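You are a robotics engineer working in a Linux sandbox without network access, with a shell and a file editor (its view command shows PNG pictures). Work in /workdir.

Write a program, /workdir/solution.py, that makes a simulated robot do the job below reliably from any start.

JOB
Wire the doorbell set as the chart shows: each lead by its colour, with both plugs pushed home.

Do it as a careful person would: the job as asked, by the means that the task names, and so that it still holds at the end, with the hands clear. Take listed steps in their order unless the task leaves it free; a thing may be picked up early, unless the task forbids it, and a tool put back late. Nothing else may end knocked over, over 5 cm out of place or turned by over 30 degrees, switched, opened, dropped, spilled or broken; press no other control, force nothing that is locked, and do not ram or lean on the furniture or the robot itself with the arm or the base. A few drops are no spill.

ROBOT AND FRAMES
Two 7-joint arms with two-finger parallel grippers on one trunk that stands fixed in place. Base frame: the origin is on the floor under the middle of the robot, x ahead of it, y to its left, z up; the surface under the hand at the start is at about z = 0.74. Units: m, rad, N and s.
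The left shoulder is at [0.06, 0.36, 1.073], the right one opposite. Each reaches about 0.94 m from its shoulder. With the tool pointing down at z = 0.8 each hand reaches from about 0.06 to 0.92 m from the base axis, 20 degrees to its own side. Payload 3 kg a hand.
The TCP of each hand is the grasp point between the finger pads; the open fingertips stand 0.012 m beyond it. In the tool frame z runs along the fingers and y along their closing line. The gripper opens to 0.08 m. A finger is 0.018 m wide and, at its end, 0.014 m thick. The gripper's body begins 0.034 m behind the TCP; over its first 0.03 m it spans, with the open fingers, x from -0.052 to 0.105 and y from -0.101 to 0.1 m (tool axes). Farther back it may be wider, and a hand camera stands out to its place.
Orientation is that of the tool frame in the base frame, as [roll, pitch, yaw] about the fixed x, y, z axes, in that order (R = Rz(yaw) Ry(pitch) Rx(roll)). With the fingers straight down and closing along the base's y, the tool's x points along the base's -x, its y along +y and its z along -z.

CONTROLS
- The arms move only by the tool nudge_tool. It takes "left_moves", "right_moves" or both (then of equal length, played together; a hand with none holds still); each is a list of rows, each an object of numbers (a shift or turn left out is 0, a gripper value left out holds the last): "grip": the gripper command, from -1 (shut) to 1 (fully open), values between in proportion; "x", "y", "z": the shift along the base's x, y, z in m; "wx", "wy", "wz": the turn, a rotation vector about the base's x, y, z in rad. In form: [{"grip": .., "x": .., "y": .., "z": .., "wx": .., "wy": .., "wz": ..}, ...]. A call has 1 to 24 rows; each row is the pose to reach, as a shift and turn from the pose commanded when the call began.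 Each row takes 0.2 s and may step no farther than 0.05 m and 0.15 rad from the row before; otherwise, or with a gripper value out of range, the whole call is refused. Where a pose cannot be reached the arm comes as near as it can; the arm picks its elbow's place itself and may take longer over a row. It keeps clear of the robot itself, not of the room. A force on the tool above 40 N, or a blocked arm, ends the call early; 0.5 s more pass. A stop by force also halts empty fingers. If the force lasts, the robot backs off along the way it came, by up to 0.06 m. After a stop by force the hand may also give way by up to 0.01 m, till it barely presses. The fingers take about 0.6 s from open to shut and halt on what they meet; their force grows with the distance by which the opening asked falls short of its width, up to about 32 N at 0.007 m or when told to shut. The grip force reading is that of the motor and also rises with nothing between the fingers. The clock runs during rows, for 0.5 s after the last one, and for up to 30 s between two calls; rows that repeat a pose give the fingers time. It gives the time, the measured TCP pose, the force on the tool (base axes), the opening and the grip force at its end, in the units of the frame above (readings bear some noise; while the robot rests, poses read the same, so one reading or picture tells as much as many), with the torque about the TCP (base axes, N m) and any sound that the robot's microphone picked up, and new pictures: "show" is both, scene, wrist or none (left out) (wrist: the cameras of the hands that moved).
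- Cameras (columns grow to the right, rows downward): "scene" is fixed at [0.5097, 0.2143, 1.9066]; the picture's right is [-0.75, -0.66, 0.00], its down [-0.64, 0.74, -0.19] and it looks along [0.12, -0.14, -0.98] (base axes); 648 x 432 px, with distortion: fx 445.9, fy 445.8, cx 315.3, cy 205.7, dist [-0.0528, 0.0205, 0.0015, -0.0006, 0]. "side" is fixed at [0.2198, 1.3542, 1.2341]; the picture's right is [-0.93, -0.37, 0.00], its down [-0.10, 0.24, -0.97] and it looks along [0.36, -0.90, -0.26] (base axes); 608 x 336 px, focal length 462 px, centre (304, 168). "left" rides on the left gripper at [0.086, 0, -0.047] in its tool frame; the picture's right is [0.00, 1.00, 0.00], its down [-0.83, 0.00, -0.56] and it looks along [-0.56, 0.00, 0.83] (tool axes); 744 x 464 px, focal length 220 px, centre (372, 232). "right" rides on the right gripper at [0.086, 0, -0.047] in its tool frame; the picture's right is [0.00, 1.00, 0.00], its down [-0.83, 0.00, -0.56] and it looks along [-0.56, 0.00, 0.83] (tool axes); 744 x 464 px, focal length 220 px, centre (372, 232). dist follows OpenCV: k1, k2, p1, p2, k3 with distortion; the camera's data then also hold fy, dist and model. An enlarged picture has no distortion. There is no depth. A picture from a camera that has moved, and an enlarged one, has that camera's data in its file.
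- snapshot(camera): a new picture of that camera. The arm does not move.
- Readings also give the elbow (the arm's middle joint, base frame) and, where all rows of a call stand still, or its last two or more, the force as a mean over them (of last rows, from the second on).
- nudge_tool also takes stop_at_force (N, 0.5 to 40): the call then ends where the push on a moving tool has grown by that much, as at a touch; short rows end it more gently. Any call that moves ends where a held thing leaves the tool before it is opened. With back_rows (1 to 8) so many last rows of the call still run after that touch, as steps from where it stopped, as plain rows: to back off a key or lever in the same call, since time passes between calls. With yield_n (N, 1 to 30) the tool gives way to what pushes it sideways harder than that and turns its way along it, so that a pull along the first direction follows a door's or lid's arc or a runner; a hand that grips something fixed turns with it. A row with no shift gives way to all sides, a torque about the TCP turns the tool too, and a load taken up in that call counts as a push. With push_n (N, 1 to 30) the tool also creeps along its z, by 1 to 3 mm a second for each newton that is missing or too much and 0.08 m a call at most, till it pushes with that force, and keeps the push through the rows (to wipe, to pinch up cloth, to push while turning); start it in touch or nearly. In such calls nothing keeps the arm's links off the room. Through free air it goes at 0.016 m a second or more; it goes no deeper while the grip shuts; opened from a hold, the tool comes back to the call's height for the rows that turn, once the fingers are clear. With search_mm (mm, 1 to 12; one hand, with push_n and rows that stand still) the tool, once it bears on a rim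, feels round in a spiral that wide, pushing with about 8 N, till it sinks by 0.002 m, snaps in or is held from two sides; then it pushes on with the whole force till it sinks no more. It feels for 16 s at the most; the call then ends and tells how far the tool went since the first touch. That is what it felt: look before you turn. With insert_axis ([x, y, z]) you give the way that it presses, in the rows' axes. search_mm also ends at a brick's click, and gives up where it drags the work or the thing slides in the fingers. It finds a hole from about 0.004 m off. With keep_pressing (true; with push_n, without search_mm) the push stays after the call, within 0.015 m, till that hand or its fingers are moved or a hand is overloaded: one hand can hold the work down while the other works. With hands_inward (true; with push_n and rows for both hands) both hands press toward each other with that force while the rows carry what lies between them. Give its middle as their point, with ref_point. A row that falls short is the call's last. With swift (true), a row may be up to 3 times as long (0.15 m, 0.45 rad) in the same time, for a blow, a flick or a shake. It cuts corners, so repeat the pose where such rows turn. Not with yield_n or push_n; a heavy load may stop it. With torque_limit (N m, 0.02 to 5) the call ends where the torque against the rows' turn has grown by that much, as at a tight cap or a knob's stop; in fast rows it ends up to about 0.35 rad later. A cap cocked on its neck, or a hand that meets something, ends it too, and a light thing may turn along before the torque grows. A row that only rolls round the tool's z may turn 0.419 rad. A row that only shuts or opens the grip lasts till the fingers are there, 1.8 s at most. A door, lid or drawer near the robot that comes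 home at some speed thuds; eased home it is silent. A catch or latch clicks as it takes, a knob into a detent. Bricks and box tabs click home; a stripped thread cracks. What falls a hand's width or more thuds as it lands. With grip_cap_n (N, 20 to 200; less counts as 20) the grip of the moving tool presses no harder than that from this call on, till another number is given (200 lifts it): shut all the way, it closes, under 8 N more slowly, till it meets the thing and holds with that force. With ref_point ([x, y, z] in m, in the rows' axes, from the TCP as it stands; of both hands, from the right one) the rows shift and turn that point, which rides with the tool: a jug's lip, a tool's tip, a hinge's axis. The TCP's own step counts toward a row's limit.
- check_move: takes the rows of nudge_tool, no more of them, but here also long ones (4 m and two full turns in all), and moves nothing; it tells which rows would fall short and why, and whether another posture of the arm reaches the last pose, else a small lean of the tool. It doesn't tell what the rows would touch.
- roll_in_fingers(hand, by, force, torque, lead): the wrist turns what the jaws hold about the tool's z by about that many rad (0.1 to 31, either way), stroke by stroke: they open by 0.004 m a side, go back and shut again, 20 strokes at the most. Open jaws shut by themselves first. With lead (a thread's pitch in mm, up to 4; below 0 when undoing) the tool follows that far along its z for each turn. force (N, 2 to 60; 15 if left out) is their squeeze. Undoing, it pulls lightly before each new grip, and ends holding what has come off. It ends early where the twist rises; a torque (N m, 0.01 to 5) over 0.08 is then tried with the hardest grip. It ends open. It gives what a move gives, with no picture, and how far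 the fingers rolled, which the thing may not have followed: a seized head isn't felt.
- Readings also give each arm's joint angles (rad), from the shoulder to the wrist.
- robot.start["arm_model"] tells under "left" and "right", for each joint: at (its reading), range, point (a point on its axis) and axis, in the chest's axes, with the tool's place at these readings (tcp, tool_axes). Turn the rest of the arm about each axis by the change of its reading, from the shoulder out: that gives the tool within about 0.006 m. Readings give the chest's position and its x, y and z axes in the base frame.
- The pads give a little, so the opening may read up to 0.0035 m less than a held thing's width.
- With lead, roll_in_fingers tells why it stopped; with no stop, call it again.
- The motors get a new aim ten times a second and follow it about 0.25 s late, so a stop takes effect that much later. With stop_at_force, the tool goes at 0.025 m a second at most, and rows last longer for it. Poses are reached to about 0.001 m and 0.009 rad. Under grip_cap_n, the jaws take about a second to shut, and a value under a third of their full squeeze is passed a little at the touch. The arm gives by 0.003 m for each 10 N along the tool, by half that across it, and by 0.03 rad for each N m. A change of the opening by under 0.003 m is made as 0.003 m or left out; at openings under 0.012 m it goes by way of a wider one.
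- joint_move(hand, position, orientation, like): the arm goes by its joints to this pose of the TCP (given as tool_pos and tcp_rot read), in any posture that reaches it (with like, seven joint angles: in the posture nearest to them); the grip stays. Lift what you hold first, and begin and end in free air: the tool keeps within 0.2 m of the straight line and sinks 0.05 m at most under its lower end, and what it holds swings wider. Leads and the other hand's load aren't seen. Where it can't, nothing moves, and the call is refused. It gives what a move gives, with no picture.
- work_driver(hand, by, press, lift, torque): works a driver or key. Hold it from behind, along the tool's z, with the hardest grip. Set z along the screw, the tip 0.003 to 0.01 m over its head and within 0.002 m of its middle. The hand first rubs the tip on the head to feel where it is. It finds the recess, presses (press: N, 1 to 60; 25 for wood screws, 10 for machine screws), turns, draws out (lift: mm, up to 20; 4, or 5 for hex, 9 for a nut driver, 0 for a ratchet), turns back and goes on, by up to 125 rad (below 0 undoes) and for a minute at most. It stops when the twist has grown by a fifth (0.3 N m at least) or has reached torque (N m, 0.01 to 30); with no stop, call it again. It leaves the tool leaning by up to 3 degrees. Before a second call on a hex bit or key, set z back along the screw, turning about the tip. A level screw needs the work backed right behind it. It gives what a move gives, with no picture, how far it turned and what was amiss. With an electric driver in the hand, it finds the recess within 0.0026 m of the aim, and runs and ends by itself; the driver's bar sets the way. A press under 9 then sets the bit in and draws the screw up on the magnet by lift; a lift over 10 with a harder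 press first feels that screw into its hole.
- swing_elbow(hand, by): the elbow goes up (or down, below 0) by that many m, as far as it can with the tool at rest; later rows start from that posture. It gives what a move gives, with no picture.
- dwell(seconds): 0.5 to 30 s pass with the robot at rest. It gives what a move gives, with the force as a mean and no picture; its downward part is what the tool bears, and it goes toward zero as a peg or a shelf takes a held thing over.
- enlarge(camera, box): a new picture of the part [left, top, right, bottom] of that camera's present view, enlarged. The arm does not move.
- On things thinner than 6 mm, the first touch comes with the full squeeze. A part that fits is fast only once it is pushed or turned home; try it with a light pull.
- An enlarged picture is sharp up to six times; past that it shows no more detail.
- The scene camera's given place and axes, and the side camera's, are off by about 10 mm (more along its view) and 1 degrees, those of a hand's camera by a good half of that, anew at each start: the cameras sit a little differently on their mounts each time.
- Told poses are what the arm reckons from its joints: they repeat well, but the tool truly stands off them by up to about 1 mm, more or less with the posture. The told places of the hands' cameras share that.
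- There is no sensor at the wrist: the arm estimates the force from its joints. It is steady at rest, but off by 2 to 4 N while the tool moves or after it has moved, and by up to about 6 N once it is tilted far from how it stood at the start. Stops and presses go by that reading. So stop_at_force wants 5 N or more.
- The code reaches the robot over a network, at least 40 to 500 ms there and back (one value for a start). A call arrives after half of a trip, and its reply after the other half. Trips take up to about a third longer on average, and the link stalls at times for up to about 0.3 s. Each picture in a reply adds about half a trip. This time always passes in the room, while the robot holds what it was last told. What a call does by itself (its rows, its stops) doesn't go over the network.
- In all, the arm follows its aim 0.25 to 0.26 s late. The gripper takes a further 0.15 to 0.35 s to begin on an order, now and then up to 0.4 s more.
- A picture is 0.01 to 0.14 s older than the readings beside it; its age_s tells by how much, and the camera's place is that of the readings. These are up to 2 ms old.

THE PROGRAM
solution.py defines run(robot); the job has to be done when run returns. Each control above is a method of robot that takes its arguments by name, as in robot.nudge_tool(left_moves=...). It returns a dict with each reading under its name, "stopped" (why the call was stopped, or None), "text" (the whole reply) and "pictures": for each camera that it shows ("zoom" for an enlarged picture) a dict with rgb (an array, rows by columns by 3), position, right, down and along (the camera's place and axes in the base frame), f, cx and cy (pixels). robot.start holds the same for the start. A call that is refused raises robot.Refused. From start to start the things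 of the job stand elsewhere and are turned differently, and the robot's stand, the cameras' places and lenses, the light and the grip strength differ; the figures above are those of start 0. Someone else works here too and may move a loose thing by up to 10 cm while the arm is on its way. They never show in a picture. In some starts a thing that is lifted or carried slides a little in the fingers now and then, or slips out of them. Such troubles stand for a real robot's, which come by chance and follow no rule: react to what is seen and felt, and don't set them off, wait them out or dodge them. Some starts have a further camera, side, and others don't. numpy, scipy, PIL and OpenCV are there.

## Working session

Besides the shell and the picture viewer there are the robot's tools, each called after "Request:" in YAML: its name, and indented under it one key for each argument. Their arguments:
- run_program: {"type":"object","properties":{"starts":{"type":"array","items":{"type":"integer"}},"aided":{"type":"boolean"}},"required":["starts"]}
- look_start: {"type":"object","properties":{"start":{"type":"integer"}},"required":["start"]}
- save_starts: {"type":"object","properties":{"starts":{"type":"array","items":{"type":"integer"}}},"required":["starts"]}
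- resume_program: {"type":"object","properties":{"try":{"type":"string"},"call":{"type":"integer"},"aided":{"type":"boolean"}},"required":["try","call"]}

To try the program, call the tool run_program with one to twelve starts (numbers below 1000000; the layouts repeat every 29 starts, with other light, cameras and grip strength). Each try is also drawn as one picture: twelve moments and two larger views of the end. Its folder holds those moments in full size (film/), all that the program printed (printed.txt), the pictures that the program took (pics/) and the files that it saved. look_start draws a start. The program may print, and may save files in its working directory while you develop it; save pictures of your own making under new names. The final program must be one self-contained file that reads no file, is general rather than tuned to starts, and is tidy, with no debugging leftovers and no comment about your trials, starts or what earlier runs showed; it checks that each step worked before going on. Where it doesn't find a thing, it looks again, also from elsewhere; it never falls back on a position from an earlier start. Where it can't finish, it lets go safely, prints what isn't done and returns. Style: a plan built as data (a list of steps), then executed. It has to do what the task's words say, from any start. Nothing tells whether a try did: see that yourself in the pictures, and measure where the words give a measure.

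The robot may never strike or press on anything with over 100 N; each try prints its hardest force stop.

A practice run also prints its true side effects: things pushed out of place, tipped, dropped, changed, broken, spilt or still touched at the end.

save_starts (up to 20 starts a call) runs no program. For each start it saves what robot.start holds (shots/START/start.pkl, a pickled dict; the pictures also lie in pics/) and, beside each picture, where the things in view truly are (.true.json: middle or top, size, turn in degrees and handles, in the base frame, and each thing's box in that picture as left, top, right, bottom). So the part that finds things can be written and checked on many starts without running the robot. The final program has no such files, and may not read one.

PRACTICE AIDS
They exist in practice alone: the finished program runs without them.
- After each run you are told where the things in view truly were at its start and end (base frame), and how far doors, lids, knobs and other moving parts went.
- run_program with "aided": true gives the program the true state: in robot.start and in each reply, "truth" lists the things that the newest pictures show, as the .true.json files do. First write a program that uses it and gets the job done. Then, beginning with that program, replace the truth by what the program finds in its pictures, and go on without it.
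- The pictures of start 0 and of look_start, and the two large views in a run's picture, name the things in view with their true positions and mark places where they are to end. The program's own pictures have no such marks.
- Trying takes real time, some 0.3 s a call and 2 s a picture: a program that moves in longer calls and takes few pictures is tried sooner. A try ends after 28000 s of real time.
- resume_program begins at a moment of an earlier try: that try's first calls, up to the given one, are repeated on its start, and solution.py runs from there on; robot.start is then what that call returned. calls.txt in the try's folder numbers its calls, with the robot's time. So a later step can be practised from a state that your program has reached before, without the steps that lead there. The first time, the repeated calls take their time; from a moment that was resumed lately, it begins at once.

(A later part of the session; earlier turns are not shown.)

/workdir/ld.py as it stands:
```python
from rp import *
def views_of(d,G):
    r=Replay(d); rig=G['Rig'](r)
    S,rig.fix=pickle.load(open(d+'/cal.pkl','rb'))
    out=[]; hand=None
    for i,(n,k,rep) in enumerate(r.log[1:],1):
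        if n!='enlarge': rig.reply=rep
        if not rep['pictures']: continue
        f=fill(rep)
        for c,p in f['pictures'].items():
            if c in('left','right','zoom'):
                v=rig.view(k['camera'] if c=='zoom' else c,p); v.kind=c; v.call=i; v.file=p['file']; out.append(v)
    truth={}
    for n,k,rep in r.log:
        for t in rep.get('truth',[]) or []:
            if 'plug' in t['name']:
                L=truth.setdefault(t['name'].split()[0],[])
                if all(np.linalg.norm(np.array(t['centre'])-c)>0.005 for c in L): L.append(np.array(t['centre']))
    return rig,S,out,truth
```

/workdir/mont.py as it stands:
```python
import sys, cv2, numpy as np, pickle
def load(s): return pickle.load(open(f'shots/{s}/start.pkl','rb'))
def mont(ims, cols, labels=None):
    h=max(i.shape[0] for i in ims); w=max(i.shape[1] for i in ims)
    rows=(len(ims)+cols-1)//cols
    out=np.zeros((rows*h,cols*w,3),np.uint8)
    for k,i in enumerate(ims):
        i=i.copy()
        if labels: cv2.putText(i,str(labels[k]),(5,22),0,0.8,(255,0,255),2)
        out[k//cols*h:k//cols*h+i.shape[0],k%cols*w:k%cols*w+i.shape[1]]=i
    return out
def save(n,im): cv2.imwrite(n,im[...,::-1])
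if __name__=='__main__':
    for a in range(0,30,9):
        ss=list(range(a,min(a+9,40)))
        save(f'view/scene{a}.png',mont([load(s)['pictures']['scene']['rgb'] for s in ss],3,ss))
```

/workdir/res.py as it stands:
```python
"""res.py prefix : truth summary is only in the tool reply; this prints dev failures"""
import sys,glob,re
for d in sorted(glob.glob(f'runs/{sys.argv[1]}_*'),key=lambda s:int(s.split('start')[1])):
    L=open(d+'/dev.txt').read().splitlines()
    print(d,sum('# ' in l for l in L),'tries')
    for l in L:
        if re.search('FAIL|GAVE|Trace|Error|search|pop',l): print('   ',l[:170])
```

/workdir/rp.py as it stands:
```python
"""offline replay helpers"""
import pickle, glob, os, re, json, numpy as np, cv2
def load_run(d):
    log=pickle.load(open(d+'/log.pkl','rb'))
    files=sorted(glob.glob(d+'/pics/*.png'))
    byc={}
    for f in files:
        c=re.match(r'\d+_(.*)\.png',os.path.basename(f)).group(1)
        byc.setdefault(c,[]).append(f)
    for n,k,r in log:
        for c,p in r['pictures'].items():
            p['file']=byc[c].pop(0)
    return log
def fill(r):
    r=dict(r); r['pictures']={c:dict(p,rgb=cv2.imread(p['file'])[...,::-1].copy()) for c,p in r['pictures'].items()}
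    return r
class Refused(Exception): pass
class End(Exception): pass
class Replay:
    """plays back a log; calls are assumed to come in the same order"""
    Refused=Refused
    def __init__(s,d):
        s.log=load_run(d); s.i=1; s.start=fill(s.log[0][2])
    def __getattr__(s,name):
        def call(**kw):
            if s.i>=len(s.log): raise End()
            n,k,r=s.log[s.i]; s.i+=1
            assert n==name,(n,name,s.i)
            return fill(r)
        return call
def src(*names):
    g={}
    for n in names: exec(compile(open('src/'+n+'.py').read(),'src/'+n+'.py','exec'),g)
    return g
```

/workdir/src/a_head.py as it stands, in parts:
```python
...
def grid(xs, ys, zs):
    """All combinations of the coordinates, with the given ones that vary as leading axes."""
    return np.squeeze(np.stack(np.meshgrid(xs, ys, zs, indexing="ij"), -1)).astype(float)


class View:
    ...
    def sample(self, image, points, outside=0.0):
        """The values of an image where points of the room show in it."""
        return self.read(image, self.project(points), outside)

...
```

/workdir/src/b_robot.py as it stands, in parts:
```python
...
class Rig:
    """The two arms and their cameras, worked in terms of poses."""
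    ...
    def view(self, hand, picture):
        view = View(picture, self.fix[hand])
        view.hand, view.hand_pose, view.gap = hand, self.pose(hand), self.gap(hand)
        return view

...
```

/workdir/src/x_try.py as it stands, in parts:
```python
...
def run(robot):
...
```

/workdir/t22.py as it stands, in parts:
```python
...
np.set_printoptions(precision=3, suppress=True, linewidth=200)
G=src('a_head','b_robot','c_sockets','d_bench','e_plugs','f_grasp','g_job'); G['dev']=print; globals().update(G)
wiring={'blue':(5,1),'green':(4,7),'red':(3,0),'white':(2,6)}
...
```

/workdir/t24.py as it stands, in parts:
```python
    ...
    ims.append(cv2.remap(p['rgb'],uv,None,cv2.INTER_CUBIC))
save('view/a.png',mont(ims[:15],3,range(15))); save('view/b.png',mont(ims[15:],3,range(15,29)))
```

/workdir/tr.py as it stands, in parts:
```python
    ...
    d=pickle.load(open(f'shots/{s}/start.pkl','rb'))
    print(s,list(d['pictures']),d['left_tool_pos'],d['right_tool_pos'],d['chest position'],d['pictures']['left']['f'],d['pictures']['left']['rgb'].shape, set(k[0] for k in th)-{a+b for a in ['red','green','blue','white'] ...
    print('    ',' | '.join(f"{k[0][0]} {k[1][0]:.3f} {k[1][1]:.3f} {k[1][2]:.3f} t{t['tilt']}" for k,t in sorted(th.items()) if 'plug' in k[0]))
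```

Request:
run_program:
  starts: [0,1,3,4,5,7,8,11,17,20,23,27]
  aided: true

```text
start 0: the program ran to its end; ended at 841 s after 331 calls; force stops 0; side effects: none; picture: runs/011_start0/film.png
truly, at the start (base frame, m): green lead middle [0.745, -0.171, 0.767]; green plug middle [0.675, -0.05, 0.747], turned 40.0 degrees; green plug middle [0.717, -0.022, 0.747], turned 39.0 degrees; white lead middle [0.639, 0.138, 0.743]; white plug middle [0.568, -0.006, 0.747], turned 154.0 degrees; white plug middle [0.603, 0.003, 0.747], turned 137.0 degrees; blue lead middle [0.775, 0.352, 0.744]; blue plug middle [0.92, 0.557, 0.748], turned -37.0 degrees; blue plug middle [0.748, 0.102, 0.747], turned -173.0 degrees; red lead middle [0.587, -0.32, 0.743]; red plug middle [0.626, -0.172, 0.747], turned 149.0 degrees; red plug middle [0.672, -0.192, 0.747], turned 141.0 degrees
truly, at the end (base frame, m): green lead middle [0.636, 0.171, 0.756]; green plug middle [0.763, 0.33, 0.77], turned 90.0 degrees; green plug middle [0.763, -0.002, 0.77], turned 53.0 degrees; white lead middle [0.631, 0.04, 0.751]; white plug middle [0.763, -0.114, 0.77], turned 96.0 degrees; white plug middle [0.763, 0.19, 0.77], turned -127.0 degrees; blue lead middle [0.632, -0.099, 0.753]; blue plug middle [0.763, 0.054, 0.77], turned 71.0 degrees; blue plug middle [0.763, -0.25, 0.77], turned -34.0 degrees; red lead middle [0.637, -0.225, 0.752]; red plug middle [0.763, -0.058, 0.77], turned 40.0 degrees; red plug middle [0.763, -0.39, 0.77], turned -21.0 degrees
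8 seated

start 1: the program ran to its end; ended at 985 s after 312 calls; force stops 2, the hardest at 40 N; side effects: bell green lead a on the floor; bell green lead b on the floor; bell white lead a on the floor; bell white lead b on the floor; picture: runs/011_start1/film.png
truly, at the start (base frame, m): green lead middle [0.61, -0.122, 0.743]; green plug middle [0.666, 0.021, 0.747], turned 142.0 degrees; green plug middle [0.709, -0.005, 0.747], turned -21.0 degrees; white lead middle [0.562, 0.325, 0.743]; white plug middle [0.521, 0.176, 0.747], turned 168.0 degrees; white plug middle [0.567, 0.174, 0.747], turned 173.0 degrees; blue lead middle [0.624, 0.349, 0.744]; blue plug middle [0.682, 0.207, 0.747], turned 34.0 degrees; blue plug middle [0.721, 0.231, 0.747], turned 36.0 degrees; red lead middle [0.607, -0.287, 0.743]; red plug middle [0.674, -0.149, 0.747], turned 138.0 degrees; red plug middle [0.715, -0.178, 0.747], turned 131.0 degrees
truly, at the end (base frame, m): green lead middle [0.435, 0.582, 0.004]; green plug middle [0.291, 0.451, 0.007], turned -18.0 degrees; green plug middle [0.495, 0.437, 0.007], turned -3.0 degrees; white lead middle [0.582, 0.372, 0.004]; white plug middle [0.631, 0.165, 0.007], turned -18.0 degrees; white plug middle [0.363, 0.423, 0.007], turned 96.0 degrees; blue lead middle [0.631, -0.051, 0.751]; blue plug middle [0.763, -0.2, 0.77], turned -134.0 degrees; blue plug middle [0.763, 0.104, 0.77], turned -106.0 degrees; red lead middle [0.638, -0.171, 0.754]; red plug middle [0.763, -0.008, 0.77], turned -86.0 degrees; red plug middle [0.763, -0.34, 0.77], turned -87.0 degrees
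4 seated

start 3: the program ran to its end; ended at 1119 s after 440 calls; force stops 1, the hardest at 40 N; side effects: none; picture: runs/011_start3/film.png
truly, at the start (base frame, m): green lead middle [0.401, -0.48, 0.739]; green plug middle [0.469, -0.343, 0.748], turned -35.0 degrees; green plug middle [0.509, -0.372, 0.748], turned -35.0 degrees; white lead middle [0.45, -0.004, 0.743]; white plug middle [0.511, -0.145, 0.747], turned -154.0 degrees; white plug middle [0.553, -0.118, 0.747], turned -154.0 degrees; blue lead middle [0.619, 0.185, 0.743]; blue plug middle [0.583, 0.035, 0.747], turned 167.0 degrees; blue plug middle [0.633, 0.032, 0.747], turned 12.0 degrees; red lead middle [0.607, -0.372, 0.743]; red plug middle [0.566, -0.224, 0.747], turned 179.0 degrees; red plug middle [0.616, -0.219, 0.747], turned 171.0 degrees
truly, at the end (base frame, m): green lead middle [0.539, 0.065, 0.754]; green plug middle [0.663, -0.102, 0.77], turned 90.0 degrees; green plug middle [0.663, 0.23, 0.77], turned -102.0 degrees; white lead middle [0.53, -0.062, 0.753]; white plug middle [0.663, -0.214, 0.77], turned -87.0 degrees; white plug middle [0.663, 0.09, 0.77], turned -93.0 degrees; blue lead middle [0.56, -0.192, 0.76]; blue plug middle [0.662, -0.047, 0.77], turned 97.0 degrees; blue plug middle [0.662, -0.349, 0.77], turned -72.0 degrees; red lead middle [0.538, -0.324, 0.755]; red plug middle [0.663, -0.158, 0.77], turned 76.0 degrees; red plug middle [0.663, -0.49, 0.77], turned 82.0 degrees
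8 seated

start 4: the program ran to its end; ended at 927 s after 331 calls; force stops 2, the hardest at 40 N; side effects: bell green lead a on the floor; bell green lead b on the floor; picture: runs/011_start4/film.png
truly, at the start (base frame, m): green lead middle [0.531, -0.464, 0.744]; green plug middle [0.507, -0.311, 0.747], turned 51.0 degrees; green plug middle [0.573, -0.315, 0.747], turned 8.0 degrees; white lead middle [0.475, 0.129, 0.743]; white plug middle [0.441, -0.021, 0.747], turned 170.0 degrees; white plug middle [0.491, -0.024, 0.747], turned 16.0 degrees; blue lead middle [0.634, 0.033, 0.743]; blue plug middle [0.584, -0.105, 0.747], turned 152.0 degrees; blue plug middle [0.63, -0.124, 0.747], turned -14.0 degrees; red lead middle [0.569, -0.349, 0.743]; red plug middle [0.505, -0.215, 0.747], turned 16.0 degrees; red plug middle [0.552, -0.193, 0.747], turned -171.0 degrees; wiring chart middle [0.914, -0.009, 0.873], turned -90.0 degrees
truly, at the end (base frame, m): green lead middle [0.452, 0.369, 0.006]; green plug middle [0.259, 0.342, 0.007], turned -67.0 degrees; green plug middle [0.412, 0.237, 0.008], turned 63.0 degrees; white lead middle [0.559, -0.059, 0.752]; white plug middle [0.663, 0.09, 0.77], turned -157.0 degrees; white plug middle [0.663, -0.214, 0.77], turned -162.0 degrees; blue lead middle [0.533, -0.204, 0.75]; blue plug middle [0.663, -0.35, 0.77], turned 122.0 degrees; blue plug middle [0.663, -0.046, 0.77], turned 119.0 degrees; red lead middle [0.538, -0.326, 0.752]; red plug middle [0.663, -0.158, 0.77], turned -10.0 degrees; red plug middle [0.663, -0.49, 0.77], turned -27.0 degrees
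6 seated

start 5: the program ran to its end; ended at 955 s after 345 calls; force stops 0; side effects: none; picture: runs/011_start5/film.png
truly, at the start (base frame, m): green lead middle [0.677, -0.379, 0.744]; green plug middle [0.559, -0.28, 0.747], turned -146.0 degrees; green plug middle [0.598, -0.248, 0.747], turned -147.0 degrees; white lead middle [0.536, 0.014, 0.743]; white plug middle [0.596, -0.128, 0.747], turned -154.0 degrees; white plug middle [0.638, -0.101, 0.747], turned -154.0 degrees; blue lead middle [0.697, 0.138, 0.743]; blue plug middle [0.623, 0.004, 0.747], turned 151.0 degrees; blue plug middle [0.67, -0.013, 0.747], turned -3.0 degrees; red lead middle [0.649, -0.417, 0.744]; red plug middle [0.692, -0.27, 0.747], turned -28.0 degrees; red plug middle [0.738, -0.291, 0.748], turned -83.0 degrees
truly, at the end (base frame, m): green lead middle [0.638, 0.066, 0.752]; green plug middle [0.763, 0.23, 0.77], turned 64.0 degrees; green plug middle [0.763, -0.102, 0.77], turned -69.0 degrees; white lead middle [0.631, -0.059, 0.751]; white plug middle [0.763, -0.214, 0.77], turned -108.0 degrees; white plug middle [0.763, 0.09, 0.77], turned 180.0 degrees; blue lead middle [0.634, -0.196, 0.75]; blue plug middle [0.763, -0.35, 0.77], turned -103.0 degrees; blue plug middle [0.763, -0.046, 0.77], turned -96.0 degrees; red lead middle [0.64, -0.331, 0.755]; red plug middle [0.763, -0.49, 0.77], turned 134.0 degrees; red plug middle [0.763, -0.158, 0.77], turned -90.0 degrees
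8 seated

start 7: the program ran to its end; ended at 1179 s after 422 calls; force stops 1, the hardest at 40 N; side effects: none; picture: runs/011_start7/film.png
truly, at the start (base frame, m): green lead middle [0.602, -0.158, 0.743]; green plug middle [0.57, -0.008, 0.747], turned 176.0 degrees; green plug middle [0.62, -0.006, 0.747], turned 26.0 degrees; white lead middle [0.651, 0.1, 0.743]; white plug middle [0.659, -0.054, 0.747], turned 28.0 degrees; white plug middle [0.708, -0.041, 0.747], turned 25.0 degrees; blue lead middle [0.631, 0.183, 0.756]; blue plug middle [0.666, 0.039, 0.748], turned -148.0 degrees; blue plug middle [0.733, 0.062, 0.748], turned -137.0 degrees; red lead middle [0.725, -0.347, 0.743]; red plug middle [0.666, -0.205, 0.747], turned -174.0 degrees; red plug middle [0.715, -0.193, 0.747], turned 179.0 degrees
truly, at the end (base frame, m): green lead middle [0.638, 0.163, 0.753]; green plug middle [0.763, 0.33, 0.77], turned -84.0 degrees; green plug middle [0.763, -0.002, 0.77], turned 69.0 degrees; white lead middle [0.631, 0.036, 0.753]; white plug middle [0.763, -0.114, 0.77], turned -96.0 degrees; white plug middle [0.763, 0.19, 0.77], turned 130.0 degrees; blue lead middle [0.633, -0.09, 0.753]; blue plug middle [0.763, -0.25, 0.77], turned -178.0 degrees; blue plug middle [0.763, 0.054, 0.77], turned -83.0 degrees; red lead middle [0.664, -0.225, 0.756]; red plug middle [0.763, -0.39, 0.77], turned 81.0 degrees; red plug middle [0.763, -0.058, 0.77], turned 72.0 degrees
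8 seated

start 8: the program ran to its end; ended at 1025 s after 397 calls; force stops 1, the hardest at 40 N; side effects: none; picture: runs/011_start8/film.png
truly, at the start (base frame, m): green lead middle [0.561, -0.235, 0.743]; green plug middle [0.557, -0.116, 0.747], turned -153.0 degrees; green plug middle [0.599, -0.088, 0.747], turned 40.0 degrees; white lead middle [0.503, 0.115, 0.744]; white plug middle [0.458, -0.034, 0.747], turned -2.0 degrees; white plug middle [0.508, -0.037, 0.747], turned 2.0 degrees; blue lead middle [0.549, 0.165, 0.744]; blue plug middle [0.555, 0.012, 0.747], turned -177.0 degrees; blue plug middle [0.604, 0.021, 0.747], turned 26.0 degrees; red lead middle [0.601, -0.391, 0.743]; red plug middle [0.584, -0.238, 0.747], turned 171.0 degrees; red plug middle [0.634, -0.241, 0.747], turned 163.0 degrees
truly, at the end (base frame, m): green lead middle [0.543, 0.127, 0.753]; green plug middle [0.663, 0.28, 0.77], turned 19.0 degrees; green plug middle [0.663, -0.052, 0.77], turned 37.0 degrees; white lead middle [0.532, -0.02, 0.751]; white plug middle [0.663, -0.164, 0.77], turned -107.0 degrees; white plug middle [0.663, 0.14, 0.77], turned 149.0 degrees; blue lead middle [0.533, -0.147, 0.75]; blue plug middle [0.663, -0.3, 0.77], turned -176.0 degrees; blue plug middle [0.663, 0.004, 0.77], turned -137.0 degrees; red lead middle [0.538, -0.275, 0.752]; red plug middle [0.663, -0.108, 0.77], turned 40.0 degrees; red plug middle [0.663, -0.44, 0.77], turned 79.0 degrees
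8 seated

start 11: the program ran to its end; ended at 866 s after 317 calls; force stops 0; side effects: bell blue lead a on the floor; bell blue lead b on the floor; picture: runs/011_start11/film.png
truly, at the start (base frame, m): green lead middle [0.598, -0.303, 0.743]; green plug middle [0.612, -0.15, 0.747], turned 159.0 degrees; green plug middle [0.66, -0.162, 0.747], turned -4.0 degrees; white lead middle [0.638, 0.159, 0.743]; white plug middle [0.538, 0.043, 0.747], turned 142.0 degrees; white plug middle [0.58, 0.017, 0.747], turned 120.0 degrees; blue lead middle [0.717, 0.137, 0.744]; blue plug middle [0.64, 0.008, 0.747], turned 148.0 degrees; blue plug middle [0.686, -0.014, 0.747], turned -18.0 degrees; red lead middle [0.629, -0.451, 0.743]; red plug middle [0.674, -0.304, 0.747], turned 147.0 degrees; red plug middle [0.718, -0.326, 0.747], turned 140.0 degrees
truly, at the end (base frame, m): green lead middle [0.637, 0.062, 0.755]; green plug middle [0.763, 0.23, 0.77], turned -3.0 degrees; green plug middle [0.763, -0.102, 0.77], turned 21.0 degrees; white lead middle [0.63, -0.064, 0.757]; white plug middle [0.763, 0.09, 0.77], turned -86.0 degrees; white plug middle [0.762, -0.214, 0.77], turned 90.0 degrees; blue lead middle [0.476, -0.034, 0.004]; blue plug middle [0.609, 0.068, 0.009], turned 7.0 degrees; blue plug middle [0.323, 0.127, 0.007], turned 24.0 degrees; red lead middle [0.637, -0.326, 0.753]; red plug middle [0.763, -0.158, 0.77], turned 66.0 degrees; red plug middle [0.763, -0.49, 0.77], turned -1.0 degrees
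6 seated

start 17: the program ran to its end; ended at 844 s after 307 calls; force stops 1, the hardest at 40 N; side effects: none; picture: runs/011_start17/film.png
truly, at the start (base frame, m): green lead middle [0.467, -0.244, 0.701]; green plug middle [0.517, -0.111, 0.748], turned -31.0 degrees; green plug middle [0.556, -0.144, 0.747], turned -40.0 degrees; white lead middle [0.576, 0.207, 0.743]; white plug middle [0.54, 0.057, 0.747], turned 169.0 degrees; white plug middle [0.59, 0.054, 0.747], turned 152.0 degrees; blue lead middle [0.64, 0.299, 0.743]; blue plug middle [0.624, 0.146, 0.747], turned 171.0 degrees; blue plug middle [0.674, 0.149, 0.747], turned 22.0 degrees; red lead middle [0.648, -0.186, 0.743]; red plug middle [0.67, -0.034, 0.747], turned 155.0 degrees; red plug middle [0.718, -0.049, 0.747], turned 148.0 degrees
truly, at the end (base frame, m): green lead middle [0.639, 0.218, 0.753]; green plug middle [0.763, 0.38, 0.77], turned 79.0 degrees; green plug middle [0.763, 0.048, 0.77], turned 90.0 degrees; white lead middle [0.631, 0.09, 0.751]; white plug middle [0.763, -0.064, 0.77], turned 44.0 degrees; white plug middle [0.763, 0.24, 0.77], turned -102.0 degrees; blue lead middle [0.633, -0.045, 0.75]; blue plug middle [0.763, -0.2, 0.77], turned -109.0 degrees; blue plug middle [0.763, 0.104, 0.77], turned -93.0 degrees; red lead middle [0.638, -0.175, 0.753]; red plug middle [0.763, -0.008, 0.77], turned -86.0 degrees; red plug middle [0.763, -0.34, 0.77], turned -81.0 degrees
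8 seated

start 20: the program ran to its end; ended at 877 s after 365 calls; force stops 2, the hardest at 40 N; side effects: none; picture: runs/011_start20/film.png
truly, at the start (base frame, m): green lead middle [0.61, -0.155, 0.743]; green plug middle [0.54, -0.017, 0.747], turned -169.0 degrees; green plug middle [0.589, -0.004, 0.747], turned 44.0 degrees; white lead middle [0.766, 0.124, 0.768]; white plug middle [0.65, 0.035, 0.747], turned 137.0 degrees; white plug middle [0.69, 0.005, 0.747], turned 136.0 degrees; blue lead middle [0.598, 0.288, 0.743]; blue plug middle [0.672, 0.153, 0.747], turned -152.0 degrees; blue plug middle [0.711, 0.184, 0.747], turned 54.0 degrees; red lead middle [0.693, -0.307, 0.743]; red plug middle [0.679, -0.152, 0.747], turned 178.0 degrees; red plug middle [0.723, -0.162, 0.747], turned 10.0 degrees
truly, at the end (base frame, m): green lead middle [0.638, 0.215, 0.753]; green plug middle [0.763, 0.38, 0.77], turned 79.0 degrees; green plug middle [0.763, 0.048, 0.77], turned 64.0 degrees; white lead middle [0.631, 0.101, 0.753]; white plug middle [0.761, -0.064, 0.77], turned 107.0 degrees; white plug middle [0.762, 0.24, 0.77], turned 90.0 degrees; blue lead middle [0.632, -0.05, 0.751]; blue plug middle [0.763, -0.2, 0.77], turned -102.0 degrees; blue plug middle [0.763, 0.104, 0.77], turned 109.0 degrees; red lead middle [0.638, -0.175, 0.753]; red plug middle [0.763, -0.008, 0.77], turned -32.0 degrees; red plug middle [0.763, -0.34, 0.77], turned -64.0 degrees
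8 seated

start 23: the program ran to its end; ended at 1532 s after 499 calls; force stops 1, the hardest at 40 N; side effects: bell white lead a on the floor; bell white lead b on the floor; picture: runs/011_start23/film.png
truly, at the start (base frame, m): green lead middle [0.632, -0.26, 0.743]; green plug middle [0.604, -0.129, 0.747], turned -156.0 degrees; green plug middle [0.647, -0.104, 0.747], turned 37.0 degrees; white lead middle [0.435, -0.009, 0.719]; white plug middle [0.461, -0.158, 0.747], turned -157.0 degrees; white plug middle [0.509, -0.132, 0.747], turned -150.0 degrees; blue lead middle [0.7, 0.176, 0.743]; blue plug middle [0.659, 0.039, 0.747], turned 148.0 degrees; blue plug middle [0.705, 0.018, 0.747], turned -10.0 degrees; red lead middle [0.691, -0.411, 0.743]; red plug middle [0.656, -0.262, 0.747], turned 178.0 degrees; red plug middle [0.705, -0.257, 0.747], turned 174.0 degrees
truly, at the end (base frame, m): green lead middle [0.592, 0.077, 0.752]; green plug middle [0.713, 0.23, 0.77], turned 82.0 degrees; green plug middle [0.713, -0.102, 0.77], turned 84.0 degrees; white lead middle [0.457, 0.046, 0.007]; white plug middle [0.391, 0.219, 0.007], turned -172.0 degrees; white plug middle [0.407, -0.011, 0.008], turned -22.0 degrees; blue lead middle [0.579, -0.163, 0.747]; blue plug middle [0.713, -0.046, 0.77], turned 106.0 degrees; blue plug middle [0.556, -0.37, 0.747], turned 152.0 degrees; red lead middle [0.589, -0.326, 0.751]; red plug middle [0.713, -0.158, 0.77], turned -67.0 degrees; red plug middle [0.713, -0.49, 0.77], turned -94.0 degrees
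5 seated

start 27: the program ran to its end; ended at 932 s after 374 calls; force stops 2, the hardest at 40 N; side effects: none; picture: runs/011_start27/film.png
truly, at the start (base frame, m): green lead middle [0.594, -0.224, 0.743]; green plug middle [0.552, -0.076, 0.747], turned 179.0 degrees; green plug middle [0.602, -0.071, 0.747], turned 15.0 degrees; white lead middle [0.65, 0.293, 0.744]; white plug middle [0.546, 0.175, 0.747], turned 139.0 degrees; white plug middle [0.589, 0.158, 0.747], turned 146.0 degrees; blue lead middle [0.685, 0.236, 0.744]; blue plug middle [0.635, 0.089, 0.747], turned -4.0 degrees; blue plug middle [0.683, 0.085, 0.747], turned -7.0 degrees; red lead middle [0.718, -0.184, 0.743]; red plug middle [0.657, -0.05, 0.747], turned -161.0 degrees; red plug middle [0.702, -0.028, 0.747], turned -162.0 degrees
truly, at the end (base frame, m): green lead middle [0.663, 0.166, 0.759]; green plug middle [0.763, 0.33, 0.77], turned -90.0 degrees; green plug middle [0.763, -0.002, 0.77], turned 90.0 degrees; white lead middle [0.688, 0.031, 0.759]; white plug middle [0.763, 0.19, 0.77], turned -113.0 degrees; white plug middle [0.763, -0.114, 0.77], turned 88.0 degrees; blue lead middle [0.633, -0.096, 0.75]; blue plug middle [0.763, -0.25, 0.77], turned 100.0 degrees; blue plug middle [0.763, 0.054, 0.77], turned -97.0 degrees; red lead middle [0.639, -0.22, 0.752]; red plug middle [0.763, -0.058, 0.77], turned -134.0 degrees; red plug middle [0.763, -0.39, 0.77], turned 40.0 degrees
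8 seated
```

```bash
cd /workdir; python3 res.py 011; cat runs/011_start1/dev.txt | cut -c1-220 | head -60
```

```text
runs/011_start0 20 tries
    [166] search [] [-5.677 -4.028  1.425 37.595 -6.976] [-1.2, 0.6, -2.4] stopped in row 10 (right hand): it sank and bears again, or is held from two sides; the commanded p
    [166] FAIL the plug did not snap in
    [242] FAIL the left hand did not arrive
runs/011_start1 17 tries
    [23] FAIL no hand can get at the white lead
    [25] FAIL no hand can get at the white lead
    [27] FAIL no hand can get at the white lead
    [29] FAIL no hand can get at the white lead
    [31] GAVE UP lay_out white
    [70] FAIL the right hand did not arrive
    [153] FAIL no hand can get at the white lead
    [155] FAIL no hand can get at the white lead
    [157] FAIL no hand can get at the white lead
    [159] FAIL no hand can get at the white lead
    [161] FAIL no hand can get at the white lead
    [163] GAVE UP lay_out white
    [163] FAIL no hand can get at the white plug
    [165] FAIL no hand can get at the white plug
    [167] FAIL no hand can get at the white plug
    [169] FAIL no hand can get at the white plug
    [171] FAIL no hand can get at the white plug
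    [173] FAIL no hand can get at the white plug
    [175] FAIL no hand can get at the white plug
    [177] FAIL no hand can get at the white plug
    [179] FAIL no hand can get at the white plug
    [181] FAIL no hand can get at the white plug
    [183] FAIL no hand can get at the white plug
    [185] FAIL no hand can get at the white plug
    [187] GAVE UP wire white
    [193] FAIL the lead is not squarely between the fingers 0.0061
    [226] FAIL the green lead is not to be seen
    [228] FAIL the green lead is not to be seen
    [230] GAVE UP lay_out green
    [230] FAIL the green lead is not to be seen
    [232] FAIL the green lead is not to be seen
    [234] FAIL the green lead is not to be seen
    [236] FAIL the green lead is not to be seen
    [238] FAIL the green lead is not to be seen
    [240] FAIL the green lead is not to be seen
    [242] FAIL the green lead is not to be seen
    [244] FAIL the green lead is not to be seen
    [246] FAIL the green lead is not to be seen
    [248] FAIL the green lead is not to be seen
    [250] FAIL the green lead is not to be seen
    [252] FAIL the green lead is not to be seen
    [254] GAVE UP wire green
    [257] FAIL the red plug lies otherwise than it seemed
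    [262] FAIL the red plug lies otherwise than it seemed
runs/011_start3 32 tries
    [14] FAIL the lead is not squarely between the fingers 0.0
    [100] FAIL the fingers met something on their way down 0.0144
    [108] FAIL the fingers met something on their way down 0.0141
    [115] FAIL the fingers met something on their way down 0.0131
    [122] FAIL the fingers met something on their way down 0.0129
    [129] FAIL the fingers met something on their way down 0.0146
    [132] GAVE UP lay_out blue
    [135] FAIL the blue plug lies otherwise than it seemed
    [166] search [] [-4.009 -1.815 -9.097 19.497 -8.998] [-3.2, 0.1, 0.9] stopped in row 10 (right hand): it sank and bears again, or is held from two sides; the commanded po
    [166] FAIL the plug did not snap in
    [304] FAIL the fingers met something on their way down 0.0051
    [329] FAIL the fingers met something on their way down 0.0054
    [419] FAIL the lead is not squarely between the fingers 0.0265
runs/011_start4 20 tries
    [14] FAIL the lead is not squarely between the fingers 0.005
    [226] FAIL the fingers met something on their way down 0.0223
    [244] FAIL the green lead is not to be seen
    [246] FAIL the green lead is not to be seen
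    [248] GAVE UP lay_out green
    [248] FAIL the green lead is not to be seen
    [250] FAIL the green lead is not to be seen
    [252] FAIL the green lead is not to be seen
    [254] FAIL the green lead is not to be seen
    [256] FAIL the green lead is not to be seen
    [258] FAIL the green lead is not to be seen
    [260] FAIL the green lead is not to be seen
    [262] FAIL the green lead is not to be seen
    [264] FAIL the green lead is not to be seen
    [266] FAIL the green lead is not to be seen
    [268] FAIL the green lead is not to be seen
    [270] FAIL the green lead is not to be seen
    [272] GAVE UP wire green
runs/011_start5 22 tries
    [62] FAIL the fingers met something on their way down 0.0043
    [105] FAIL the right hand did not arrive
runs/011_start7 27 tries
    [14] FAIL the lead is not squarely between the fingers 0.0
    [24] FAIL the lead is not squarely between the fingers 0.0
    [34] FAIL the lead is not squarely between the fingers 0.0
    [69] GAVE UP lay_out white
    [375] search [] [-1.162 -2.307  4.488 18.193  3.004] [-8.7, 11.2, 1.0] None
    [375] FAIL the plug did not snap in
    [387] FAIL the lead is not squarely between the fingers 0.0
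runs/011_start8 25 tries
    [294] GAVE UP lay_out green
runs/011_start11 18 tries
    [105] FAIL the blue lead is not to be seen
    [107] FAIL the blue lead is not to be seen
    [109] FAIL the blue lead is not to be seen
    [111] FAIL the blue lead is not to be seen
    [113] GAVE UP lay_out blue
    [113] FAIL the blue lead is not to be seen
    [115] FAIL the blue lead is not to be seen
    [117] FAIL the blue lead is not to be seen
    [119] FAIL the blue lead is not to be seen
    [121] FAIL the blue lead is not to be seen
    [123] FAIL the blue lead is not to be seen
    [125] FAIL the blue lead is not to be seen
    [127] FAIL the blue lead is not to be seen
    [129] FAIL the blue lead is not to be seen
    [131] FAIL the blue lead is not to be seen
    [133] FAIL the blue lead is not to be seen
    [135] FAIL the blue lead is not to be seen
    [137] GAVE UP wire blue
    [157] FAIL the left hand did not arrive
    [167] FAIL the lead is not squarely between the fingers 0.0
    [178] FAIL the lead is not squarely between the fingers 0.0
runs/011_start17 20 tries
    [29] FAIL the lead is not squarely between the fingers 0.0182
    [83] FAIL the blue plug lies otherwise than it seemed
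runs/011_start20 23 tries
    [77] FAIL the lead is not squarely between the fingers 0.01
    [111] search [] [ -1.71    0.921   1.396 -16.088 -14.   ] [-2.1, 0.2, -0.1] stopped in row 10 (right hand): it sank and bears again, or is held from two sides; the comman
    [111] FAIL the plug did not snap in
    [253] FAIL the lead is not squarely between the fingers 0.011
runs/011_start23 32 tries
    [218] FAIL the right hand cannot reach there
    [282] FAIL the right hand cannot reach there
    [285] FAIL the right hand cannot reach there
    [357] GAVE UP wire blue
    [386] FAIL no hand can get at the white lead
    [388] FAIL no hand can get at the white lead
    [390] FAIL no hand can get at the white lead
    [392] GAVE UP lay_out white
    [392] FAIL no hand can get at the white plug
    [394] FAIL no hand can get at the white plug
    [396] FAIL no hand can get at the white plug
    [398] FAIL no hand can get at the white plug
    [400] FAIL no hand can get at the white plug
    [402] FAIL no hand can get at the white plug
    [404] FAIL no hand can get at the white plug
    [406] FAIL no hand can get at the white plug
    [408] FAIL no hand can get at the white plug
    [410] FAIL no hand can get at the white plug
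    [412] FAIL no hand can get at the white plug
    [414] FAIL no hand can get at the white plug
    [416] GAVE UP wire white
runs/011_start27 25 tries
    [14] FAIL the lead is not squarely between the fingers 0.0186
    [69] FAIL the fingers met something on their way down 0.0051
    [77] FAIL the fingers met something on their way down 0.0053
    [95] GAVE UP lay_out green
    [261] FAIL the lead is not squarely between the fingers 0.0
    [301] FAIL the lead is not squarely between the fingers 0.0
    [305] GAVE UP lay_out green
[8] lies white [array([ 0.245, -0.047, -0.08 ]), array([ 0.247, -0.001, -0.016])]
[8] # haul white t=25 [0.544 0.356 1.523] 8.3 left 0.0 [ 0.568  0.419 -1.571]
[14] shut False 0.0007 0.0029 25.0 [-2.1, 0.9, 2.5]
[16] carried None 0.0029 [-2.2, 1.2, -2.2] []
[18] carried None 0.0029 [-2.1, 0.2, -0.4] []
[23] FAIL no hand can get at the white lead
[25] FAIL no hand can get at the white lead
[27] FAIL no hand can get at the white lead
[29] FAIL no hand can get at the white lead
[31] GAVE UP lay_out white
[31] lies green [array([0.425, 0.021, 2.678]), array([ 0.401, -0.022,  2.685])]
[31] # haul green t=114 [ 0.558 -0.225  2.923] 1.2 left 0.0 [ 0.708  0.419 -1.721]
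[38] shut False 0.0006 0.0027 24.7 [-0.5, -1.3, 1.4]
[41] carried None 0.0027 [-0.5, 0.4, -3.2] ['heard: thud, thud']
[43] carried None 0.0027 [-1.6, -0.8, -0.4] ['heard: thud, thud']
[48] lies green [array([ 0.011,  0.066, -0.057]), array([-0.017, -0.014, -0.086])]
[48] lies red [array([ 0.179,  0.072, -0.075]), array([ 0.174,  0.023, -0.065])]
[48] # haul red t=167 [ 0.535 -0.378  2.349] 0.3 right 0.0 [ 0.648 -0.341  1.05 ]
[55] shut False 0.0008 0.0032 24.9 [-0.2, 1.4, 0.9]
[57] carried None 0.0032 [0.1, 0.0, 0.9] ['heard: thud, thud']
[59] carried None 0.0032 [1.1, -0.3, 0.7] ['heard: thud, thud']
[65] lies red [array([-0.005, -0.039,  0.059]), array([-0.04 ,  0.129,  0.138])]
[65] # haul red t=216 [ 0.523 -0.578  3.004] 0.8 right 0.0 [ 0.668 -0.341  1.2  ]
[70] FAIL the right hand did not arrive
[74] lies red [array([-0.005, -0.038,  0.062]), array([-0.039,  0.129,  0.142])]
[74] # haul red t=244 [ 0.523 -0.578  2.983] 1.8 right 0.0 [ 0.668 -0.341  1.2  ]
[80] shut False 0.0009 0.0029 24.5 [-0.1, 2.9, 3.6]
[82] carried None 0.0029 [0.4, 0.4, 0.2] ['heard: thud, thud']
[84] carried None 0.0029 [0.7, 1.3, 1.0] ['heard: thud, thud']
[89] lies red [array([-0.019,  0.065,  0.309]), array([-0.014, -0.053,  0.505])]
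[89] lies blue [array([-0.072,  0.08 , -0.039]), array([-0.073,  0.127, -0.008])]
[89] # haul blue t=284 [ 0.571  0.452 -2.798] 0.3 left 0.0 [ 0.648  0.104 -1.05 ]
[96] shut False 0.0008 0.0032 25.4 [0.1, 0.7, -0.8]
[98] carried None 0.0032 [-1.4, 0.4, -0.9] ['heard: thud, thud']
[100] carried None 0.0032 [0.3, -1.2, -1.8] ['heard: thud, thud']
[106] lies blue [array([-0.014,  0.065,  0.036]), array([ 0.   , -0.039, -0.053])]
[106] # blue 1 t=334 [ 0.614  0.084 -1.103] 3.3 right sides [-0.005  0.   ] 0 0.33 None
[111] close [ 0.615  0.085  0.748 -1.059 -0.026] [0.92, 0.92]
[114] shut False 0.0006 0.0141 25.0 [1.5, 0.7, 1.1]
[116] carried None 0.0141 [0.4, -1.2, 0.1] ['heard: thud, thud']
[119] push True ['heard: snap'] [ 0.2  0.1 -0.5 -1.1 -3. ] [0.3, -0.3, -1.3]
[123] # blue 5 t=374 [0.712 0.15  0.806] 6.4 left cable [-0.051 -0.   ] -0.0 0.0 [0.648 0.144 0.806]
[129] shut False 0.0012 0.0029 25.8 [-1.0, 0.0, 3.1]
[130] carried None 0.0029 [-2.3, -1.5, -0.4] []
[136] # blue 5 t=408 [0.649 0.144 0.853] 0.6 left sides [-0.005  0.   ] 0 0.25 None
[141] close [ 0.65   0.145  0.746  0.818 -0.046] [0.92, 0.92]
[144] shut False -0.0005 0.0141 24.9 [-0.5, -0.9, -1.3]
[145] carried None 0.0141 [-0.1, -1.8, -1.1] []
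[148] push True ['heard: snap'] [-0.5  0.1 -0.6  1.  -6. ] [-1.4, 0.1, -2.8]
[153] FAIL no hand can get at the white lead
[155] FAIL no hand can get at the white lead
[157] FAIL no hand can get at the white lead
[159] FAIL no hand can get at the white lead
[161] FAIL no hand can get at the white lead
[163] GAVE UP lay_out white
[163] FAIL no hand can get at the white plug
[165] FAIL no hand can get at the white plug
[167] FAIL no hand can get at the white plug
[169] FAIL no hand can get at the white plug
[171] FAIL no hand can get at the white plug
```

```bash
cd /workdir && cat > sv.py <<'E'
"""sv.py run[:from:to] ... : top-down composites of the surveys between calls"""
from ld import *
from mont import *
import sys
G=src('a_head','b_robot','c_sockets','d_bench','e_plugs'); globals().update(G)
def views_at(d,calls):
    log=load_run(d); r=Replay(d); rig=Rig(r); S,rig.fix=pickle.load(open(d+'/cal.pkl','rb')); out={}
    for i,(n,k,rep) in enumerate(log):
        if n not in('enlarge','snapshot','check_move'): rig.reply=rep
        if i in calls and rep['pictures']:
            out[i]=[rig.view(k['camera'] if c=='zoom' else c,p) for c,p in fill(rep)['pictures'].items() if c in('left','right','zoom')]
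    return rig,S,out
def surveys(d):
    log=load_run(d); c=[i for i,(n,k,r) in enumerate(log) if i>6 and len(r['pictures'])==2 and abs(r['left_tcp_rot'][1])>0.25 and abs(r['left_tool_pos'][2]-0.94)<0.01]
    return [(a,b) for a,b in zip(c,c[1:]) if b==a+1 and log[b][2]['left_tool_pos'][1]>log[a][2]['left_tool_pos'][1]+0.1]
def top(vs,S,res=0.0018):
    X=S[:,0].mean();Y=S[:,1].mean()
    P=grid(np.arange(X+0.1,X-0.35,-res),np.arange(Y+0.72,Y-0.72,-res),0.745)
    a=np.array([v.sample(v.rgb,P) for v in vs]); dist=np.array([np.abs(P[...,1]-v.origin[1]) for v in vs])
    return np.take_along_axis(a,np.argmin(dist,0)[None,...,None],0)[0].astype('u1')
if __name__=='__main__':
    ims=[];labs=[]
    for arg in sys.argv[1:]:
        d,*r=arg.split(':'); d='runs/'+d.replace('_','_start'); lo,hi=(map(int,r) if r else (0,9999))
        sv=[p for p in surveys(d) if lo<=p[1]<=hi]
        rig,S,out=views_at(d,[c for p in sv for c in p])
        for a,b in sv: ims.append(top(out[a]+out[b],S)); labs.append(f'{d.split("start")[1]}:{b}')
    save('view/a.png',mont(ims,2,labs))
E
python3 sv.py 011_1:0:23 011_1:185:226 011_4:215:244 011_11:80:105; grep -n "" runs/011_start11/dev.txt | sed -n 1,32p | cut -c1-200
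```

```text
1:[8] lies white [array([ 0.228, -0.029, -0.567]), array([ 0.254,  0.013, -0.556])]
2:[8] # haul white t=24 [ 0.691  0.263 -3.062] 0.2 left 0.0 [ 0.568  0.27  -1.571]
3:[14] shut False 0.0002 0.0032 26.8 [1.2, 0.6, 1.5]
4:[16] carried None 0.0029 [-1.6, 0.3, -0.4] []
5:[18] carried None 0.0029 [0.8, -0.8, 0.0] []
6:[23] lies white [array([ 0.016, -0.008, -0.148]), array([-0.016, -0.044,  0.092])]
7:[23] lies green [array([ 0.433, -0.027,  2.921]), array([ 0.421, -0.075,  2.875])]
8:[23] # haul green t=66 [ 0.566 -0.411  2.683] 6.2 right 0.0 [0.567 0.114 1.5  ]
9:[30] shut False -0.0002 0.0029 27.2 [0.9, -0.6, 0.1]
10:[32] carried None 0.0029 [-0.7, -0.1, -1.5] []
11:[34] carried None 0.0029 [0.9, 0.2, -1.0] []
12:[41] lies green [array([ 0.166, -0.154,  2.946]), array([ 0.166, -0.05 ,  2.931])]
13:[41] # haul green t=119 [ 0.56  -0.153 -3.008] 1.6 left 0.0 [ 0.668  0.27  -1.571]
14:[48] shut False 0.0002 0.0032 27.1 [0.9, 0.7, 1.2]
15:[51] carried None 0.0029 [-0.4, -0.2, -0.2] []
16:[53] carried None 0.0029 [0.4, 0.7, -0.4] []
17:[58] lies green [array([-0.01 , -0.07 , -0.004]), array([-0.003,  0.018, -0.089])]
18:[58] lies red [array([0.173, 0.069, 0.133]), array([0.177, 0.02 , 0.133])]
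19:[58] # haul red t=169 [ 0.584 -0.555  3.014] 0.3 right 0.0 [ 0.648 -0.489  1.05 ]
20:[65] shut False 0.0003 0.0032 26.6 [0.2, 0.2, -0.7]
21:[67] carried None 0.0029 [0.5, 0.2, -0.9] []
22:[69] carried None 0.0029 [0.3, 0.6, -0.2] []
23:[75] lies red [array([ 0.002,  0.016, -0.066]), array([-0.022, -0.085, -0.151])]
24:[75] # haul red t=218 [ 0.506 -0.712  2.335] 1.3 right 0.0 [ 0.628 -0.519  1.2  ]
25:[81] shut False 0.0 0.0026 27.1 [-0.2, 0.0, -0.7]
26:[83] carried None 0.0026 [0.8, -0.4, -0.5] []
27:[85] carried None 0.0026 [0.5, 0.6, -0.6] []
28:[90] lies red [array([-0.036, -0.043,  0.167]), array([-0.055,  0.046,  0.11 ])]
29:[90] lies blue [array([-0.049,  0.021, -0.948]), array([-0.009,  0.049, -0.934])]
30:[90] # haul blue t=258 [0.67  0.08  1.326] 12.3 left 0.0 [ 0.648 -0.046 -1.05 ]
31:[96] shut False -0.0002 0.0029 26.9 [0.4, 0.8, 2.2]
32:[98] carried None 0.0029 [-0.3, 0.4, 0.7] []
```

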